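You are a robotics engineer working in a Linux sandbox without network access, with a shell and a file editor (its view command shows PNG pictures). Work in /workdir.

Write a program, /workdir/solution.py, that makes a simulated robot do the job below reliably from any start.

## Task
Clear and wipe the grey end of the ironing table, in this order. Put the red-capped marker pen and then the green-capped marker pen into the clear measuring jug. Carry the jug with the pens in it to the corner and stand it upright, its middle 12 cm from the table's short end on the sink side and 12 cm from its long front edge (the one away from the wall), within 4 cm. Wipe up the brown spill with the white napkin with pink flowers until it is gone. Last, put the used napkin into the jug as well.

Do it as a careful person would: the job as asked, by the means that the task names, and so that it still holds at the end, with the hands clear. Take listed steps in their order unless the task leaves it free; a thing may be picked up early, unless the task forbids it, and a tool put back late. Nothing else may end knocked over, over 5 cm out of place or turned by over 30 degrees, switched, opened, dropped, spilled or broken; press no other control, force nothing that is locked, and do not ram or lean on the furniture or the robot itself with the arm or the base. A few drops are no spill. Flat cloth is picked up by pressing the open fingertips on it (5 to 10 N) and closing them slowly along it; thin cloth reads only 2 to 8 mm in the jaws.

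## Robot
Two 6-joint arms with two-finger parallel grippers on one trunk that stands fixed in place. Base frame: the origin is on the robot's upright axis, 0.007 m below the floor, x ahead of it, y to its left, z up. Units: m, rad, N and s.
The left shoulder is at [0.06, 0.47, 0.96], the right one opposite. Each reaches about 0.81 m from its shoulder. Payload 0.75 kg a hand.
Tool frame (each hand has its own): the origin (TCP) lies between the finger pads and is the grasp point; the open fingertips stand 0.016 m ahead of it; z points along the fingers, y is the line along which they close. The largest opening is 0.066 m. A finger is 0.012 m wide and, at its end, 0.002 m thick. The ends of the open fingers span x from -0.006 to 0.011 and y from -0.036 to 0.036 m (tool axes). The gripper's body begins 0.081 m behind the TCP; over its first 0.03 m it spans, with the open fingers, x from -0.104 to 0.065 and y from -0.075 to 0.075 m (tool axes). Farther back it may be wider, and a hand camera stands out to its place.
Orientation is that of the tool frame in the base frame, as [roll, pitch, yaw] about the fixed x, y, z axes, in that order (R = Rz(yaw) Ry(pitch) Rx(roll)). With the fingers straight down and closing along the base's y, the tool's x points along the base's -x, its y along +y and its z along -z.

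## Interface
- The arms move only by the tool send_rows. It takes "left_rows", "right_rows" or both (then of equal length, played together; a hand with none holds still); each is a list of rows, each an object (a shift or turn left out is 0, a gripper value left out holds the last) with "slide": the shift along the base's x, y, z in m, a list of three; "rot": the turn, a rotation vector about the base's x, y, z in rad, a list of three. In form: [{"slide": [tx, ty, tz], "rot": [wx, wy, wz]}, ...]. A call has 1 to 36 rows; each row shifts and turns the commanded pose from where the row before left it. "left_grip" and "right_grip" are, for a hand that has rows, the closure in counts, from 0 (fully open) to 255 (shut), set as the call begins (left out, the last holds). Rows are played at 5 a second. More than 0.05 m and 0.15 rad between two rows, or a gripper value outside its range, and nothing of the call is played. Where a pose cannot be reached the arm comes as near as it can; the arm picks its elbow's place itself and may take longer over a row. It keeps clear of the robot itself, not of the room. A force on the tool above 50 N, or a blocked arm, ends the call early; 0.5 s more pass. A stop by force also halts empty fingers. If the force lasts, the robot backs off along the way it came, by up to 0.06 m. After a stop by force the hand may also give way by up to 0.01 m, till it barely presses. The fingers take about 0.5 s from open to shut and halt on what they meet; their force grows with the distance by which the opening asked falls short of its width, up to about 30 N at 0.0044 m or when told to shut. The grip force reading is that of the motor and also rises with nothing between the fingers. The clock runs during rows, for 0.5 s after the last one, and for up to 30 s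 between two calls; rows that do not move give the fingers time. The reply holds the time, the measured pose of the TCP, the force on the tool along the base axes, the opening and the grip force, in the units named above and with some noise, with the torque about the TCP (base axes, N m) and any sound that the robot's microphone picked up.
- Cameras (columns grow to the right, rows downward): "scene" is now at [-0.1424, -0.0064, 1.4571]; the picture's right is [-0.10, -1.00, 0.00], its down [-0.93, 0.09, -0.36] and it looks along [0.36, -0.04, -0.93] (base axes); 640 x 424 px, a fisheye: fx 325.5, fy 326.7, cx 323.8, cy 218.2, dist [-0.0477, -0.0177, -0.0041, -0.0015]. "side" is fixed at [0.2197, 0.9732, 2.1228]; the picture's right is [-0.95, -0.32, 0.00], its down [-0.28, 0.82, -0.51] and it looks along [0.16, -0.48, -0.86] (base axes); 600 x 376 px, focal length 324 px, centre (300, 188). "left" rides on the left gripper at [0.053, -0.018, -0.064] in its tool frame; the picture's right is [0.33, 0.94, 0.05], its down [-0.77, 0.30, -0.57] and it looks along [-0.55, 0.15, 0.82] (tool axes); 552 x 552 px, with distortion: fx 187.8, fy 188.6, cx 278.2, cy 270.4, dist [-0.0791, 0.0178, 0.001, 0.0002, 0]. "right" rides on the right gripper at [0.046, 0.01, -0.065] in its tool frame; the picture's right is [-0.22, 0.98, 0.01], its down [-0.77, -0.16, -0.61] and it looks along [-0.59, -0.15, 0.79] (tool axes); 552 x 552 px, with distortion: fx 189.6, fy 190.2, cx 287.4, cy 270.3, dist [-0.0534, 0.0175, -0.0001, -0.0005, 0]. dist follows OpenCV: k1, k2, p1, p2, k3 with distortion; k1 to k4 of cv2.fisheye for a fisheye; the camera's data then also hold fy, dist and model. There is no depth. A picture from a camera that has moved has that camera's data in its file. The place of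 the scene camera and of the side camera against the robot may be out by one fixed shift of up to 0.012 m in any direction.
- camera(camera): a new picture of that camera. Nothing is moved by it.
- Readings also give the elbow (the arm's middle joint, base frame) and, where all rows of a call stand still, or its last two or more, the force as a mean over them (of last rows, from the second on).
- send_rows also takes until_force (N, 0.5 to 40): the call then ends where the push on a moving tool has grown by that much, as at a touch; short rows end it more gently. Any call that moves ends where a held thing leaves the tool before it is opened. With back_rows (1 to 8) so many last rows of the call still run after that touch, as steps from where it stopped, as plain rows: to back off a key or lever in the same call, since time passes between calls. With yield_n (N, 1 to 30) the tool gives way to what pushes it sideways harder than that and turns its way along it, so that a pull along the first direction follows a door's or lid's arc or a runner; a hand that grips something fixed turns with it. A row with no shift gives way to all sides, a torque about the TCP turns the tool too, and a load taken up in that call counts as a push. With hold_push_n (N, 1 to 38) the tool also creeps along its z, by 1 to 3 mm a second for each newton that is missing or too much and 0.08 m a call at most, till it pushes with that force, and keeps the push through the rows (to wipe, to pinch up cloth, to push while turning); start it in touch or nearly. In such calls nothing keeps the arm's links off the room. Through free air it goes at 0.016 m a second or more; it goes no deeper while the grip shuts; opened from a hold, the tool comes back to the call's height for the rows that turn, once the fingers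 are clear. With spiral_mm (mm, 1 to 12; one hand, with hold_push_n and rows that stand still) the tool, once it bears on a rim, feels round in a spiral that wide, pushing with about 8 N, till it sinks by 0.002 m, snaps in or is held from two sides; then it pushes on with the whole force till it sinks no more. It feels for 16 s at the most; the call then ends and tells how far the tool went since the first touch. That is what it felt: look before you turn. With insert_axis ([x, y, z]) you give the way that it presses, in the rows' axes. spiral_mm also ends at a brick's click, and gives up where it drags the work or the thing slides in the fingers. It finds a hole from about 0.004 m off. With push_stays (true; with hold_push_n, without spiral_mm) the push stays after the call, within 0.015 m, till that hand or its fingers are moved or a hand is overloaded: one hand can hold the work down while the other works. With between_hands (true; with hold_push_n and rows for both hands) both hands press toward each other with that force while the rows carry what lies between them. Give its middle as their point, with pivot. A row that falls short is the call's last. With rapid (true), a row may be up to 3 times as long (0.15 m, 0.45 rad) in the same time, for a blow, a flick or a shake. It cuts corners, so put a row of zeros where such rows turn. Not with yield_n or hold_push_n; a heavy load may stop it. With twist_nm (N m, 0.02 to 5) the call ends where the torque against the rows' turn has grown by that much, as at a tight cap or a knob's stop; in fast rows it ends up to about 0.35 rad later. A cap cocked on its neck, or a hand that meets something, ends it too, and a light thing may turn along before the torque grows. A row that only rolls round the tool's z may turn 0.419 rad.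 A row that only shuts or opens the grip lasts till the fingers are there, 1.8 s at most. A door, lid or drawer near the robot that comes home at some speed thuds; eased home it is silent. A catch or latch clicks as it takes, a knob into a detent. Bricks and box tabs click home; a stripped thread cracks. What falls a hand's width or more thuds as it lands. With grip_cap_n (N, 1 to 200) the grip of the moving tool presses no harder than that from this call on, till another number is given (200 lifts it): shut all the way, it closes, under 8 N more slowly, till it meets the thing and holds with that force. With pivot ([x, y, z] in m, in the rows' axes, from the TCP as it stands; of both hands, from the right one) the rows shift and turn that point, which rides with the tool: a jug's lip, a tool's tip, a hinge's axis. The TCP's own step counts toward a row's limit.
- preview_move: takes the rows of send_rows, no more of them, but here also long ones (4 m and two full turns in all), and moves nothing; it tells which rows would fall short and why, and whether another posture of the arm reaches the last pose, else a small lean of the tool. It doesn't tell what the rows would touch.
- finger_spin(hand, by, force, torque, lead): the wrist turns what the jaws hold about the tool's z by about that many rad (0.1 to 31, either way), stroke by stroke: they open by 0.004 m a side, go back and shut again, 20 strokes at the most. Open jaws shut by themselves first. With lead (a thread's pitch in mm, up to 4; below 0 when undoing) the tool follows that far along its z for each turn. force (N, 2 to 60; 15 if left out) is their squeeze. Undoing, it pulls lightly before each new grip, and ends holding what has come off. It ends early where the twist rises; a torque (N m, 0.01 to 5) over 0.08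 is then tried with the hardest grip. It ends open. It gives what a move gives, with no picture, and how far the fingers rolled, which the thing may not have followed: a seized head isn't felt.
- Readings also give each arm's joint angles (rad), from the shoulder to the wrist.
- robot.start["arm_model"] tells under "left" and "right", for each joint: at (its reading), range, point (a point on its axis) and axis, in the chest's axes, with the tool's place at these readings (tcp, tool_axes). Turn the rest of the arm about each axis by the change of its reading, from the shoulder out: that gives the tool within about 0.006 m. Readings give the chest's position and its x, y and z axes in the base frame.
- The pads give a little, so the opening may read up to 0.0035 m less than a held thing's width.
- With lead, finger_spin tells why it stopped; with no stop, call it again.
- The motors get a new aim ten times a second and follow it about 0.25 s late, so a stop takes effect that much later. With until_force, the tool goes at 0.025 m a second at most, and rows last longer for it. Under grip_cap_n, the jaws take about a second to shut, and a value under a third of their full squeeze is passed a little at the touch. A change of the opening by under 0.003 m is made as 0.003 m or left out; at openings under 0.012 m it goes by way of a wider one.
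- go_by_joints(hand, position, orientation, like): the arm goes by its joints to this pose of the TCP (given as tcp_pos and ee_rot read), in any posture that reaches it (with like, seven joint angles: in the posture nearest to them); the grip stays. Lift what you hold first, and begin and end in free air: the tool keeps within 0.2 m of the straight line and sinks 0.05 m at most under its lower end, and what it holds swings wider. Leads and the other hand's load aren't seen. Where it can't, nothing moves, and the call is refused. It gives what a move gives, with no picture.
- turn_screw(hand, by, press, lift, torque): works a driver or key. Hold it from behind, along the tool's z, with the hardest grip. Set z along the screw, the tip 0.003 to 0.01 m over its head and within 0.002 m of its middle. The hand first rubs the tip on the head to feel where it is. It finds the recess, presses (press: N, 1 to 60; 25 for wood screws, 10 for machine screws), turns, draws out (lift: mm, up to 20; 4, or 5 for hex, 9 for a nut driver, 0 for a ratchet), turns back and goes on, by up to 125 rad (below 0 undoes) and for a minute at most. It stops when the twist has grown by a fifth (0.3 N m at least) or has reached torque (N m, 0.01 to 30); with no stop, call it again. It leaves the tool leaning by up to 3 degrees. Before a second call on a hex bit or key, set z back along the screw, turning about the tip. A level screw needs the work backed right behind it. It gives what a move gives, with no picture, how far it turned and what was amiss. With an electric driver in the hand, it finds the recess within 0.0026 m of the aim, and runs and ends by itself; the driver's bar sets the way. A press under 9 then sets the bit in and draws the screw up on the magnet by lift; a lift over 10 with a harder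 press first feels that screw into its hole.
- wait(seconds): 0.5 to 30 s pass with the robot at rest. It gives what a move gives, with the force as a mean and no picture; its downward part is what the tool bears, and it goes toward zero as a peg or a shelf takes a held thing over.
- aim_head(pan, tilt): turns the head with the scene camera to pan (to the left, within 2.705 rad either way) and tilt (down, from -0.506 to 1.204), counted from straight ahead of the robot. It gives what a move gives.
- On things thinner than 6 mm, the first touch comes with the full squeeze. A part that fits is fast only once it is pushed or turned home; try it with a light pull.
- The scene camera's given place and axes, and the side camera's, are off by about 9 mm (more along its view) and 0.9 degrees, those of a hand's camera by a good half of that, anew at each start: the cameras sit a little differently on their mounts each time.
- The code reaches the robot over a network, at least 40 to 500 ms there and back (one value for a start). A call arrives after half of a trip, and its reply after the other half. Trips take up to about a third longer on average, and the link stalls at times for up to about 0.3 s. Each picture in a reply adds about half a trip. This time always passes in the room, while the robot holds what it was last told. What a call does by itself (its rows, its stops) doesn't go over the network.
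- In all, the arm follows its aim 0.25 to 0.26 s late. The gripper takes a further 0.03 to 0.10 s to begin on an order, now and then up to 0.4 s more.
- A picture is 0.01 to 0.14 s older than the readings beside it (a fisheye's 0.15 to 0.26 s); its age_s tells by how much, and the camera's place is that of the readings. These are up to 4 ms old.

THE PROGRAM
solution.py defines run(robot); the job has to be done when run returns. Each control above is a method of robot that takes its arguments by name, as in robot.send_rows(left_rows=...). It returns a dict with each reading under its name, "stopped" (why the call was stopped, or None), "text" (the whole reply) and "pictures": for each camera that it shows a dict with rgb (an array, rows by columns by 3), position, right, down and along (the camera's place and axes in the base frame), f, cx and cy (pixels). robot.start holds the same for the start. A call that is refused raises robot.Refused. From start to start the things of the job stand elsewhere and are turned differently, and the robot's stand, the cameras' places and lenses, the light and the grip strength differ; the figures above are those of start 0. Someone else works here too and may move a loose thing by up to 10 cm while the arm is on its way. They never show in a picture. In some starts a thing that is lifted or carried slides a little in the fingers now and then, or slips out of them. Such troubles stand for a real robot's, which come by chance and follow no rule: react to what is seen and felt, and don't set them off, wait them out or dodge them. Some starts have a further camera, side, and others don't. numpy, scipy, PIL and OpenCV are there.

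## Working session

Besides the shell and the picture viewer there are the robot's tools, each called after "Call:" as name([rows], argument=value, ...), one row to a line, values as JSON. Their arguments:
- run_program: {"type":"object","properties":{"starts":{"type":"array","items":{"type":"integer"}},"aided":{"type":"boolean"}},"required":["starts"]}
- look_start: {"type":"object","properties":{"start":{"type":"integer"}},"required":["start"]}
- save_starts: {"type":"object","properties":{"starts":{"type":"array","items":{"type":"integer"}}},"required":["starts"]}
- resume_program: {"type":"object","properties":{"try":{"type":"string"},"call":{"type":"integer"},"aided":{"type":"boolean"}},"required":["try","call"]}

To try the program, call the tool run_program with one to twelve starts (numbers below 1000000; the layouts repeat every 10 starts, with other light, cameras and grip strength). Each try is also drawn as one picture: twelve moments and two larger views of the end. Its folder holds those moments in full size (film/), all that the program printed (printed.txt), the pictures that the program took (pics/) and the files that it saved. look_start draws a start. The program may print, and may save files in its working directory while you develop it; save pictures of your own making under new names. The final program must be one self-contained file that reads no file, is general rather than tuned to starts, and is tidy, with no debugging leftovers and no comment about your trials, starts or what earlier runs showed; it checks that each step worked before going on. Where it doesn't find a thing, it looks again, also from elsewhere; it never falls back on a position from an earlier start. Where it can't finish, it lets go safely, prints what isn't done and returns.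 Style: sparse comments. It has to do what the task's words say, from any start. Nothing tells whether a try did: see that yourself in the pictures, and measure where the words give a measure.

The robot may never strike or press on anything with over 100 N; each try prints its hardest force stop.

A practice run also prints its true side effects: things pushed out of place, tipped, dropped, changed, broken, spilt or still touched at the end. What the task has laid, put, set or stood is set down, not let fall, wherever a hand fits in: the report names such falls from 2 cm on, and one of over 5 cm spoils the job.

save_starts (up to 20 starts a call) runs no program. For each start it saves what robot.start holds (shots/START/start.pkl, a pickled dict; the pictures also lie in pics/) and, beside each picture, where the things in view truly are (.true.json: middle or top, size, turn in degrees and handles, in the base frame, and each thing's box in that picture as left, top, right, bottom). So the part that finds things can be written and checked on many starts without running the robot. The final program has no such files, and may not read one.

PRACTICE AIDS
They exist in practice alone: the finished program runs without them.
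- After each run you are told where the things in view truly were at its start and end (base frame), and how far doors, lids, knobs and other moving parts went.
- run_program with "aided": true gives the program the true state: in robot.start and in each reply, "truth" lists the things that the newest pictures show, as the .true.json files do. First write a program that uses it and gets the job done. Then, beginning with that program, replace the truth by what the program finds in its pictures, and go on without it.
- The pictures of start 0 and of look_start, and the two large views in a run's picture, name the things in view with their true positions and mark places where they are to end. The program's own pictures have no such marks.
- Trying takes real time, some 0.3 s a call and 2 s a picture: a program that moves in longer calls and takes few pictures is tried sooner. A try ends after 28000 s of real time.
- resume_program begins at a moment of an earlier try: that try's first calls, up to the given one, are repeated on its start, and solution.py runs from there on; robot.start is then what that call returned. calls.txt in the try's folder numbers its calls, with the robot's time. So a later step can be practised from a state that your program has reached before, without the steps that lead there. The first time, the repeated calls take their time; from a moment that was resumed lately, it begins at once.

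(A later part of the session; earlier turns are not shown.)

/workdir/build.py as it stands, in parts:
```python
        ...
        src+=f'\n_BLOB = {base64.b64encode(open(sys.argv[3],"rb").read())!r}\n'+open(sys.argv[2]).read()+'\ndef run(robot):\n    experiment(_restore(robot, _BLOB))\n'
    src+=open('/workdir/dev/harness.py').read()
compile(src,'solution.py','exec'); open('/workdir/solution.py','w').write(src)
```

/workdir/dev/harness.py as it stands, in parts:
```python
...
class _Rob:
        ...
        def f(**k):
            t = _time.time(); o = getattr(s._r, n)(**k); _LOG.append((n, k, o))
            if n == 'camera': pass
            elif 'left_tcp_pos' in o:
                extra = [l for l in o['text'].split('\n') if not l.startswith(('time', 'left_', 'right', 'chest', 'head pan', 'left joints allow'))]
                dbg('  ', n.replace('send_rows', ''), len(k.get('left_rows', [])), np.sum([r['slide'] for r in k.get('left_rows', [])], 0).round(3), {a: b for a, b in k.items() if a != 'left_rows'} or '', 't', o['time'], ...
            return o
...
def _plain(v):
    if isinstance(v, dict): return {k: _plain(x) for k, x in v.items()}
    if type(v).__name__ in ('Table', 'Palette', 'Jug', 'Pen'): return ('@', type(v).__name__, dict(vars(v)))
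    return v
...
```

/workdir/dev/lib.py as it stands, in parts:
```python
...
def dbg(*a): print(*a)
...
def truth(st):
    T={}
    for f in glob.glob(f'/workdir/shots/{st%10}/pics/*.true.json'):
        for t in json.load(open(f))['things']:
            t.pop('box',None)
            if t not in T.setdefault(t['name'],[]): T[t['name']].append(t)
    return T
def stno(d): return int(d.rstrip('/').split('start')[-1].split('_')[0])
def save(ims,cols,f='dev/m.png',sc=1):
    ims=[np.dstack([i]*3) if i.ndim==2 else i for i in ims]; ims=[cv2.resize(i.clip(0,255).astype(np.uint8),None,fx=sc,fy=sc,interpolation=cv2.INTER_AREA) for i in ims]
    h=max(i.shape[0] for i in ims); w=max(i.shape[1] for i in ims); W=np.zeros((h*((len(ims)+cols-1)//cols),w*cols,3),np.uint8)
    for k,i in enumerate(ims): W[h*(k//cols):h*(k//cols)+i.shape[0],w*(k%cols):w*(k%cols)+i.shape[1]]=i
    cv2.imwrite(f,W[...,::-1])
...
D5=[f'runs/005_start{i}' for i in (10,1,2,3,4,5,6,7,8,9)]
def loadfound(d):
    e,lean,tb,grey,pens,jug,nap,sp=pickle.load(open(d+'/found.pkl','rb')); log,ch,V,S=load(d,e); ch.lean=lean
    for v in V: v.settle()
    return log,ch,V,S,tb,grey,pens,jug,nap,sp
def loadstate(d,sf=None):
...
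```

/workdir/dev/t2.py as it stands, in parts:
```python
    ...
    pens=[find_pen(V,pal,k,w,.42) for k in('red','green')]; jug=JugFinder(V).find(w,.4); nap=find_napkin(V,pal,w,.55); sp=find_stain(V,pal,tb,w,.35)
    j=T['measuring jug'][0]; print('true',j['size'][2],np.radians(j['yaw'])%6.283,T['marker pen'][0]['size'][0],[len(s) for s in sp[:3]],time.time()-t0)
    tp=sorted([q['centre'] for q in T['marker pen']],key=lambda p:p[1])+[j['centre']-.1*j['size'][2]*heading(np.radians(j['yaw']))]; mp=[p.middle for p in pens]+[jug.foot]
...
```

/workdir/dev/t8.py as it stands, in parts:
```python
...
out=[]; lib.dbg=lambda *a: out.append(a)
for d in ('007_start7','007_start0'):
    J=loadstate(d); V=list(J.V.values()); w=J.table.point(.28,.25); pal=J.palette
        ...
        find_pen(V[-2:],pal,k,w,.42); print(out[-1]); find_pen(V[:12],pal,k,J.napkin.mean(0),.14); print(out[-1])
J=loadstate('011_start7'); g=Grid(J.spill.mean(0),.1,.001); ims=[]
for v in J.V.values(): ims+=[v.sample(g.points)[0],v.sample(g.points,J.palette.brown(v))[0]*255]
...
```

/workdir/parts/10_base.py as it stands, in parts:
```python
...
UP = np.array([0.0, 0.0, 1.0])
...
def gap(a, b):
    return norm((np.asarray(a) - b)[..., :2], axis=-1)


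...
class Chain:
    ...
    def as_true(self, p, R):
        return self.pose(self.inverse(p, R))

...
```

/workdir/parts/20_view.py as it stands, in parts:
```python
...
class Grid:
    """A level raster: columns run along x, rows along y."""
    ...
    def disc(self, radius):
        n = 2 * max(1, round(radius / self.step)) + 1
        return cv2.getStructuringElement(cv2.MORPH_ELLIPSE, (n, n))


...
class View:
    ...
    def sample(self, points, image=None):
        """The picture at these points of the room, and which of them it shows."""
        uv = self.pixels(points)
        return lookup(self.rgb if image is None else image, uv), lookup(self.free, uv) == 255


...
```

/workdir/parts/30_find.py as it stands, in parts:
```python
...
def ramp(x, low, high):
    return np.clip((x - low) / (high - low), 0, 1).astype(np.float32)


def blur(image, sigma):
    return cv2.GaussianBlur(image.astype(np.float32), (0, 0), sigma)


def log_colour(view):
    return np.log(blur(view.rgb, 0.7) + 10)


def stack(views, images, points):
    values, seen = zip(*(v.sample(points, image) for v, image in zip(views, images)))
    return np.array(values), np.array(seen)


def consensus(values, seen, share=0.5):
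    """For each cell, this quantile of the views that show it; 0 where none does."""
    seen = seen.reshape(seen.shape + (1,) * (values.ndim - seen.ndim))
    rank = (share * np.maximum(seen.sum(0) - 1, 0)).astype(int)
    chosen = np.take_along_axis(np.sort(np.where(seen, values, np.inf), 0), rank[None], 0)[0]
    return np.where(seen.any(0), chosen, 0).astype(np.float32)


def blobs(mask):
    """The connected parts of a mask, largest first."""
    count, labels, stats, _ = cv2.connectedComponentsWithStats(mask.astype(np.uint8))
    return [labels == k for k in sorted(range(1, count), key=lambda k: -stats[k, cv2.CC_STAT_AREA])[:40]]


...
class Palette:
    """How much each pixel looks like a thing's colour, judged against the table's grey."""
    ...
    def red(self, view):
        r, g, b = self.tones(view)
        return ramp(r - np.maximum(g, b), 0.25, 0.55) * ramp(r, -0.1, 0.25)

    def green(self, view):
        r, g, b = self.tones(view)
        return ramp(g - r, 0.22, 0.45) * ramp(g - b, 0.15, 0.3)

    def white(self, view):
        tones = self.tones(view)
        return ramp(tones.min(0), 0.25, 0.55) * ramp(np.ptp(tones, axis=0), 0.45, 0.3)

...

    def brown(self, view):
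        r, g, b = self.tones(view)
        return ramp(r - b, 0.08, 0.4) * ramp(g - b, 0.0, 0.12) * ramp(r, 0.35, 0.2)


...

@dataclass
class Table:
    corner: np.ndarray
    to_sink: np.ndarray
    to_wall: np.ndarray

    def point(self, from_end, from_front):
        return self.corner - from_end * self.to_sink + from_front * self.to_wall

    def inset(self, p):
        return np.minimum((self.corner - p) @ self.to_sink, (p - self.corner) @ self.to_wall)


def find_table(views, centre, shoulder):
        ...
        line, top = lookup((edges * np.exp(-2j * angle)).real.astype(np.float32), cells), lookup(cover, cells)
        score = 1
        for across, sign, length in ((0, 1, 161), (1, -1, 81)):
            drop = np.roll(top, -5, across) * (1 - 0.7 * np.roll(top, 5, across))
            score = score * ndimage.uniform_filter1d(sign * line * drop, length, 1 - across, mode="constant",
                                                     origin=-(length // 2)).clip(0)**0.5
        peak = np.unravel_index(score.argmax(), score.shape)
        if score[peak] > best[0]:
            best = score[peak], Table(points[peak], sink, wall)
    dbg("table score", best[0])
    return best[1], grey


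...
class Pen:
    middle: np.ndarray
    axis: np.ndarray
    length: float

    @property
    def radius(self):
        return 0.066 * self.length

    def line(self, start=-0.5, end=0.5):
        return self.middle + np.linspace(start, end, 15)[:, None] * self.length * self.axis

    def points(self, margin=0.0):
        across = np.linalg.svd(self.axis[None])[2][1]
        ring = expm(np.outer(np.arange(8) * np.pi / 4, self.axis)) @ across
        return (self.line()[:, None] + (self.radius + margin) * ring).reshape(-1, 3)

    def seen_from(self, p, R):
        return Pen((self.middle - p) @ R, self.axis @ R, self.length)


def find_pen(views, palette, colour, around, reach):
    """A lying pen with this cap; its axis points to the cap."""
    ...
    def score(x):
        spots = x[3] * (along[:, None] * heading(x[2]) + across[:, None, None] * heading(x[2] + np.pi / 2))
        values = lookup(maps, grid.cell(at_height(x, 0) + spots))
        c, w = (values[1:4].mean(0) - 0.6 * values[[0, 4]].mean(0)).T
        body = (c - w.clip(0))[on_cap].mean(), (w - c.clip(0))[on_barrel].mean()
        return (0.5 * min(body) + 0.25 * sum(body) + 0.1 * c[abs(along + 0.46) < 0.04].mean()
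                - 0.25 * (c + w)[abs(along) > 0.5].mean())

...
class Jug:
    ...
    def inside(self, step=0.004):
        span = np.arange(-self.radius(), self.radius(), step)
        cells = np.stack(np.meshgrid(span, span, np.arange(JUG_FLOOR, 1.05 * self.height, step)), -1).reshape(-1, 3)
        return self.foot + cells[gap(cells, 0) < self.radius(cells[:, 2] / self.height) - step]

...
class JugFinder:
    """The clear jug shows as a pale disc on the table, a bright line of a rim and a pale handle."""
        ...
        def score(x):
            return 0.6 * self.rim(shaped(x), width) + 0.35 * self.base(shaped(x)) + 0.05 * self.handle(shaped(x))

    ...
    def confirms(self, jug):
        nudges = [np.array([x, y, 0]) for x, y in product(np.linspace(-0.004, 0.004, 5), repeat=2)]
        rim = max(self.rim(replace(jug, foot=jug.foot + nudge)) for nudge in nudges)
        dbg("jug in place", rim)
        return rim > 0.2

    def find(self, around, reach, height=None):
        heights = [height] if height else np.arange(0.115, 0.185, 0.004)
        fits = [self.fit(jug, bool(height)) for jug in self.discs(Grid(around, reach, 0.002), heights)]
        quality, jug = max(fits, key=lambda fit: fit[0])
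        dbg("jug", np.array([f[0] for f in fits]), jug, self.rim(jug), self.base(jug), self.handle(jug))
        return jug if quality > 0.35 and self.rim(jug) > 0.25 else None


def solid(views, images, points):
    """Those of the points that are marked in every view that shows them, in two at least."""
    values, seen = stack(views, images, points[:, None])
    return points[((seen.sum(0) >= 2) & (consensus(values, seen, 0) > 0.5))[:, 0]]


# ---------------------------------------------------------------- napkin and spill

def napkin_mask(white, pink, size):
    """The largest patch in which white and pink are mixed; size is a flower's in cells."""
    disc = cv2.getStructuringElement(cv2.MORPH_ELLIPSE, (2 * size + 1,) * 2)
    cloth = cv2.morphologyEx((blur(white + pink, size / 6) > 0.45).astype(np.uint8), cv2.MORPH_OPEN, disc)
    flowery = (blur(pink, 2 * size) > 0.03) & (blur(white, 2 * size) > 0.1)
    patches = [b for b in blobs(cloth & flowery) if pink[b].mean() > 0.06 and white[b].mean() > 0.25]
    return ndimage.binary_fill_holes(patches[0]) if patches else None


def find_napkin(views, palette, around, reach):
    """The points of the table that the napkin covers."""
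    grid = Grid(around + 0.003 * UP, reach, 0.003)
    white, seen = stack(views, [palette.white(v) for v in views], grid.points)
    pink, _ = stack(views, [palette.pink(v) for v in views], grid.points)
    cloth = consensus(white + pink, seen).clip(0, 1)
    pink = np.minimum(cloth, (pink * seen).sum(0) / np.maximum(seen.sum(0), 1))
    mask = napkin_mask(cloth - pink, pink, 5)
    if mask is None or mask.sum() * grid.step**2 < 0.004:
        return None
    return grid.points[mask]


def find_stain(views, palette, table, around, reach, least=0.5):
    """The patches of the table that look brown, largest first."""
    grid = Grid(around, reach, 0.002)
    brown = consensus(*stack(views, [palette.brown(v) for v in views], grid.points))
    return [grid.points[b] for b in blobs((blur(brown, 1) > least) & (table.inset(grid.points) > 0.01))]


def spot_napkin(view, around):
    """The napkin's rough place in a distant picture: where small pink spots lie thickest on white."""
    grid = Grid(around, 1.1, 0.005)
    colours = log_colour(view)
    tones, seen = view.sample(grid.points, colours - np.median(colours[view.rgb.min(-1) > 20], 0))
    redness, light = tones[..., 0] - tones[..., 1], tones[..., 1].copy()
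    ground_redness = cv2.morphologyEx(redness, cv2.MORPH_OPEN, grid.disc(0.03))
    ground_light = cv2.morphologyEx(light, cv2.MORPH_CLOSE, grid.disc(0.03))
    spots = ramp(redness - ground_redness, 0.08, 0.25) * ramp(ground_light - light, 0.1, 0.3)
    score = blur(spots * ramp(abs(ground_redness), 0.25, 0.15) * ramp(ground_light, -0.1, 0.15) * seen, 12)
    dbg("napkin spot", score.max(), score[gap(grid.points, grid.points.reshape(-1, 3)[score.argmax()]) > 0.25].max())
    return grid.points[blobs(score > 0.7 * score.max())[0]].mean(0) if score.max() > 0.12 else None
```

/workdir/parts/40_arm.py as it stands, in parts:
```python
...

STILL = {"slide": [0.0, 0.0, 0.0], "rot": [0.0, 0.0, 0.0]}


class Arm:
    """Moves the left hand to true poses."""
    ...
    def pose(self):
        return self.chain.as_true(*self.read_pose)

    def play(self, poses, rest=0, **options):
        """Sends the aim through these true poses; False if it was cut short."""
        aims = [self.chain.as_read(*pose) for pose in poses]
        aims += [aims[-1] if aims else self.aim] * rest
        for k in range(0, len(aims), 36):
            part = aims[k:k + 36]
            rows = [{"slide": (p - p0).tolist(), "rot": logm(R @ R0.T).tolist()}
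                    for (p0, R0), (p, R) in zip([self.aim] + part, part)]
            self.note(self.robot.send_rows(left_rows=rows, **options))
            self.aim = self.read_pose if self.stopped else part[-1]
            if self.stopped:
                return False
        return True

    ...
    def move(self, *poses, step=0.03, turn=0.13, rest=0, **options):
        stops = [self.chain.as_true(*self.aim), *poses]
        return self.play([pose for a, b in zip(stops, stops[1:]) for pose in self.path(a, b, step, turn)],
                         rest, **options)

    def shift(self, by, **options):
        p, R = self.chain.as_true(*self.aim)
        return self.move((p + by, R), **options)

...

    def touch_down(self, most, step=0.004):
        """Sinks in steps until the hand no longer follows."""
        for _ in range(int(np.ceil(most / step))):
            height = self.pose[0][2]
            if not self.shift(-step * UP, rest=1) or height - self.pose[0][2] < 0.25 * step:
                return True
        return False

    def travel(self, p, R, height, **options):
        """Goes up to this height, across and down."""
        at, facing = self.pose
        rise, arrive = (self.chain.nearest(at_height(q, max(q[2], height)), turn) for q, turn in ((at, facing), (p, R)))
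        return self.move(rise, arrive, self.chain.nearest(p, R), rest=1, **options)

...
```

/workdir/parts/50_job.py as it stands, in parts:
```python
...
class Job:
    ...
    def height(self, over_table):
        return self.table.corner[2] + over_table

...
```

View /workdir/dev/m.png

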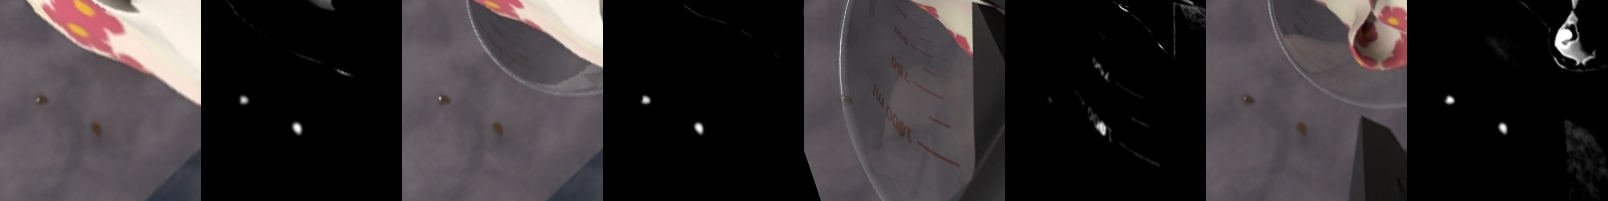

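```bash
cd /workdir && awk -F'[][]' '$2>=31 && $2<=40' runs/007_start0/dbg.txt | grep -v "plan\|jug\|pen" | cut -c1-230; cat > dev/t9.py <<'E'
from lib import *
for d in D5:
    log,ch,V,S,tb,grey,pens,jug,nap,sp=loadfound(d); V=V[4:12]; T=[log_colour(v)-grey for v in V]; o=[]
    for P in (pens[0].line(.2,.42),nap[::3]):
        v,s=stack(V,T,P[:,None]); v=v[s]; v=v[v[:,0]-v[:,1]>.4]
        o+=[np.percentile(x,[10,50,90]).round(2) for x in(v[:,0]-v[:,2],v[:,2]-v[:,1],v[:,0])]
    print(*o)
J=loadstate('007_start0'); ims=[]
for i in (48,74,76,101):
    v=J.V[i]; ims+=[v.rgb[60:330,130:430],np.dstack([J.palette.red(v),J.palette.green(v),J.palette.white(v)])[60:330,130:430]*255]
save(ims,8,sc=.6)
E
OMP_NUM_THREADS=1 python dev/t9.py
```

```text
[31]    send_rows 3 [ 0.002 -0.001 -0.015]  t 66.0 [0.5146, 0.6026, 0.7826] F [-5.1, -0.9, 6.0] w 0.0391 0.0  
[32]    send_rows 2 [0.002 0.    0.002]  t 67.0 [0.5157, 0.6029, 0.7809] F [-4.9, -0.6, 2.4] w 0.0391 0.1  
[33]    send_rows 2 [0.001 0.    0.003]  t 68.0 [0.5143, 0.6022, 0.7801] F [-7.3, -4.8, 0.5] w 0.0391 0.2  
[34]    send_rows 2 [ 0.    -0.    -0.004]  t 69.1 [0.517, 0.6024, 0.7823] F [-6.4, -2.5, 5.2] w 0.0391 0.1  
[34] touch [ 0.2004 -0.541   8.0905] [4.5858 0.0408 7.0764]
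[35]    send_rows 2 [0. 0. 0.] {'left_grip': 255} t 70.3 [0.5169, 0.6022, 0.7819] F [-9.9, -5.9, 4.3] w 0.0 23.8  
[35] Pen(middle=array([-0.0259,  0.0004,  0.0455]), axis=array([-0.7638, -0.0053,  0.6455]), length=np.float64(0.1256721750227753))
[36]    send_rows 5 [-0.003  0.002  0.057]  t 72.0 [0.5111, 0.6015, 0.8216] F [2.7, 0.6, -8.0] w 0.0 24.0  
[37]    send_rows 21 [-0.124  0.247  0.186]  t 76.8 [0.3942, 0.8505, 1.0234] F [-14.7, -16.8, -6.8] w 0.0 23.5  
[39]    send_rows 5 [ 0.015  0.02  -0.001]  t 78.8 [0.4101, 0.8744, 1.0052] F [17.2, 15.2, 4.0] w 0.0 23.0  
[40]    send_rows 9 [ 0.002  0.    -0.112]  t 81.3 [0.4097, 0.8719, 0.9129] F [2.0, 0.7, 5.2] w 0.0 23.3  
[0.94 1.1  1.18] [-0.24 -0.21 -0.18] [0.76 0.84 0.93] [0.32 0.37 0.44] [0.   0.11 0.15] [0.4  0.55 0.66]
[0.54 0.79 0.95] [-0.11 -0.09 -0.08] [0.5  0.66 0.68] [0.35 0.39 0.43] [-0.    0.07  0.11] [0.34 0.48 0.54]
[0.79 1.2  1.24] [-0.22 -0.2  -0.12] [0.68 0.79 0.82] [0.35 0.41 0.49] [-0.04  0.09  0.15] [0.38 0.47 0.55]
[0.86 1.22 1.28] [-0.33 -0.31 -0.21] [0.69 0.77 0.8 ] [0.34 0.39 0.47] [-0.01  0.1   0.16] [0.34 0.53 0.59]
[0.89 0.95 0.98] [-0.18 -0.18 -0.17] [0.5  0.54 0.75] [0.32 0.36 0.41] [0.03 0.1  0.13] [0.32 0.46 0.55]
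[0.85 1.   1.05] [-0.16 -0.15 -0.12] [0.62 0.66 0.72] [0.34 0.39 0.44] [-0.01  0.08  0.13] [0.28 0.39 0.52]
[1.   1.04 1.07] [-0.09 -0.07 -0.07] [0.69 0.79 0.81] [0.39 0.44 0.49] [-0.06  0.02  0.07] [0.32 0.5  0.6 ]
[1.18 1.23 1.28] [-0.25 -0.23 -0.22] [0.7  0.74 0.77] [0.42 0.51 0.62] [-0.12  0.05  0.1 ] [0.39 0.56 0.67]
[0.86 0.95 1.  ] [-0.12 -0.11 -0.09] [0.62 0.69 0.75] [0.43 0.5  0.57] [-0.11 -0.01  0.03] [0.42 0.55 0.63]
[0.56 0.78 1.  ] [-0.02 -0.01  0.02] [0.52 0.84 0.92] [0.35 0.4  0.47] [-0.02  0.09  0.14] [0.42 0.58 0.67]
```

View /workdir/dev/m.png

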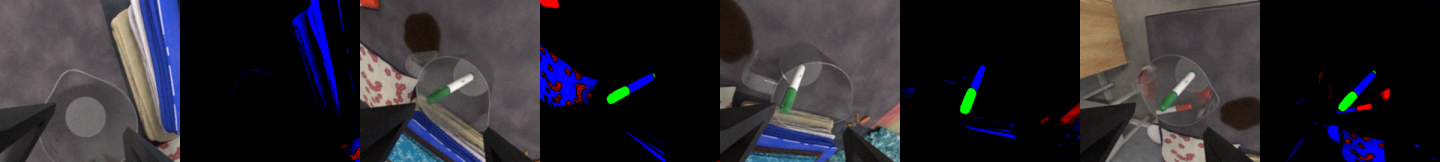

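```bash
cd /workdir && python - <<'E'
s=open('parts/30_find.py').read()
s=s.replace("return ramp(r - np.maximum(g, b), 0.25, 0.55) * ramp(r, -0.1, 0.25)","return ramp(r - np.maximum(g, b), 0.25, 0.55) * ramp(r + g - 2 * b, 0.35, 0.65) * ramp(r, -0.1, 0.25)")
i=s.index('def solid'); j=s.index('# ---------------------------------------------------------------- napkin and spill')
s=s[:i]+'''def find_contents(views, palette, jug):
    """The points in the jug that look like a pen from every side, and the caps' colours among them."""
    points = jug.inside()
    tones, seen = stack(views, [np.dstack([palette.red(v), palette.green(v), palette.white(v)]) for v in views],
                        points[:, None])
    solid = (seen.sum(0) >= 2) & (consensus(tones.sum(-1), seen, 0) > 0.5)
    counts = (((tones > 0.5) & seen[..., None]).sum(0)[solid] >= 2).sum(0)
    dbg("contents", solid.sum(), counts)
    return points[solid[:, 0]], [colour for colour, count in zip(("red", "green"), counts) if count >= 12]


'''+s[j:]
i=s.index('def find_stain'); j=s.index('def spot_napkin')
s=s[:i]+'''def napkin_in_place(view, palette, napkin):
    value, seen = view.sample(napkin.points[::5, None], palette.cloth(view))
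    dbg("napkin in place", (value[seen] > 0.3).mean(), seen.mean())
    return (value[seen] > 0.3).sum() > 0.8 * seen.sum()


def find_spill(views, palette, table, around, reach):
    grid = Grid(around, reach, 0.002)
    brown = consensus(*stack(views, [palette.brown(v) for v in views], grid.points))
    dark = consensus(*stack(views, [palette.tones(v)[1] for v in views], grid.points)) < -0.15
    wet = ((blur(brown, 1) > 0.5) & dark & (table.inset(grid.points) > 0.01)).astype(np.uint8)
    patches = blobs(cv2.morphologyEx(wet, cv2.MORPH_OPEN, grid.disc(0.008)))
    dbg("spill", [p.sum() for p in patches[:3]])
    return Patch(grid.points[patches[0]]) if patches and patches[0].sum() * grid.step**2 > 0.001 else None


def find_drops(views, palette, spots):
    """Those of these points of the table that look brown in one view and bare in none."""
    images = [cv2.dilate(np.dstack([palette.brown(v), palette.cloth(v)]), np.ones((3, 3))) for v in views]
    tones, seen = stack(views, images, spots[:, None])
    bare = (seen & (tones.max(-1) < 0.3)).any(0)[:, 0]
    brown = (seen & (tones[..., 0] > 0.4) & (tones[..., 1] < 0.3)).any(0)[:, 0]
    dbg("drops", (brown & ~bare).sum(), "hidden", (~brown & ~bare).mean())
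    return spots[brown & ~bare], (~brown & ~bare).mean()


'''+s[j:]
s=s.replace('''def napkin_mask''','''@dataclass
class Patch:
    """Something flat, as the points of the table that it covers."""
    points: np.ndarray

    @property
    def middle(self):
        return self.points.mean(0)


def napkin_mask''',1).replace("    return grid.points[mask]\n","    return Patch(grid.points[mask])\n").replace('''    """The points of the table that the napkin covers."""\n''','')
s=s.replace('''    def brown(self''','''    def cloth(self, view):
        r, g, b = self.tones(view)
        return ramp(r, 0.15, 0.4) * ramp(r - np.maximum(g, b), -0.25, -0.12)

    def brown(self''',1)
s=s.replace('''    @property
    def top(self):''','''    @property
    def middle(self):
        return self.foot + self.height / 2 * UP

    @property
    def top(self):''',1)
s=s.replace("return rim > 0.2\n","return rim > 0.38\n")
s=s.replace("best = score[peak], Table(points[peak], sink, wall)","best = score[peak], Table(points[peak] + ROUNDED_EDGE * (sink - wall), sink, wall)")
s=s.replace('''@dataclass
class Table:''','''ROUNDED_EDGE = 0.005


@dataclass
class Table:''',1)
open('parts/30_find.py','w').write(s)

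s=open('parts/40_arm.py').read()
i=s.index('    def touch_down'); j=s.index('    def travel')
s=s[:i]+'''    def touch_down(self, height):
        """Sinks in steps until the hand presses on what is expected to stop it at this height."""
        for _ in range(14):
            before = self.pose[0][2]
            if not self.shift(-0.004 * UP):
                return False
            now = self.pose[0][2]
            if before - now < 0.0015 and now - self.target[0][2] > (0.0055 if now < height + 0.005 else 0.013):
                dbg("touch", (now - height) * 1e3, (now - self.target[0][2]) * 1e3)
                return True
        return False

'''+s[j:]
s=s.replace("self.chain.as_true(*self.aim)","self.target")
s=s.replace('''    def play(self''','''    @property
    def target(self):
        return self.chain.as_true(*self.aim)

    def play(self''',1)
s=s.replace('''STILL = {"slide": [0.0, 0.0, 0.0], "rot": [0.0, 0.0, 0.0]}


''','')
open('parts/40_arm.py','w').write(s)
s=open('dev/harness.py').read()
s=s.replace("'Jug', 'Pen')","'Jug', 'Pen', 'Patch')")
open('dev/harness.py','w').write(s)
E
cat > dev/t10.py <<'E'
from lib import *
import lib
out=[]; lib.dbg=lambda *a: out.append(a)
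for d in D5:
    log,ch,V,S,tb,grey,pens,jug,nap,sp=loadfound(d); V=V[:12]; pal=Palette(grey); w=tb.point(.28,.25); T=truth(stno(d))
    p=find_pen(V,pal,'red',w,.42); q=out[-1][2]; g=find_pen(V,pal,'green',w,.42); f=[]
    for vs in [V]+[[v] for v in V[4:8]]: find_pen(vs,pal,'red',nap.mean(0)+.02*tb.to_wall,.12); f.append(out[-1][2])
    s=find_spill(V,pal,tb,w,.35); o=out[-1]; napkin_in_place(V[7],pal,Patch(nap))
    print(round(q,2),np.round([p.length,g.length,T['marker pen'][0]['size'][0]],3),np.round(f,2),np.array(o[1]),len(sp[0]),np.array(out[-1][1:]))
J=loadstate('008_start7'); v=list(J.V.values())[0]; napkin_in_place(v,J.palette,Patch(J.napkin)); print(out[-1])
J=loadstate('007_start7'); V=list(J.V.values()); jug=JugFinder(V[:12]).find(J.table.point(.28,.25),.4)
for k in ((73,75,77),(75,77),(75,77,79),(48,51)): find_contents([J.V[i] for i in k],J.palette,jug); print(out[-1])
A=loadstate('010_start7'); J=loadstate('011_start7'); g=Grid(J.spill.mean(0),.07,.002).points.reshape(-1,3); g=g[gap(g,J.spill.mean(0))<.07]
for vs in ([A.V[3]],[A.V[20]],[A.V[20],J.V[3]],[J.V[3]]): find_drops(vs,J.palette,g); print(out[-1])
E
OMP_NUM_THREADS=1 python dev/t10.py
```

```text
1.01 [0.126 0.126 0.124] [0 0 0 0 0] [1651] 1655 [0.937 0.279]
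0.88 [0.133 0.134 0.134] [0 0 0 0 0] [1425] 1453 [0.996 0.442]
1.01 [0.153 0.152 0.152] [0 0 0 0 0] [1434] 1451 [0.952 0.444]
0.96 [0.149 0.134 0.151] [0 0 0 0 0] [1114] 1168 [0.978 0.708]
0.87 [0.132 0.128 0.131] [0 0 0 0 0] [1494] 1505 [0.993 0.778]
0.94 [0.134 0.131 0.134] [0 0 0 0 0] [1550] 1560 [0.931 0.669]
0.93 [0.128 0.129 0.123] [0 0 0 0 0] [1784] 1787 [0.954 0.646]
0.91 [0.14  0.136 0.137] [0.3  0.38 0.39 0.4  0.  ] [1885] 1887 [0.985 0.65 ]
0.88 [0.13  0.132 0.129] [0.   0.44 0.35 0.37 0.32] [1745] 1751 [0.999 0.855]
0.91 [0.149 0.135 0.147] [0 0 0 0 0] [1203] 1229 [0.97  0.641]
('napkin in place', np.float64(0.8865248226950354), np.float64(0.5717761557177615))
('contents', np.int64(1451), array([ 62, 482, 826]))
('contents', np.int64(2246), array([   6,  295, 1082]))
('contents', np.int64(1206), array([ 23, 420, 695]))
('contents', np.int64(1447), array([523,   0, 874]))
('drops', np.int64(1443), 'hidden', np.float64(0.30577223088923555))
('drops', np.int64(81), 'hidden', np.float64(0.13260530421216848))
('drops', np.int64(58), 'hidden', np.float64(0.0013000520020800832))
('drops', np.int64(62), 'hidden', np.float64(0.16458658346333854))
```

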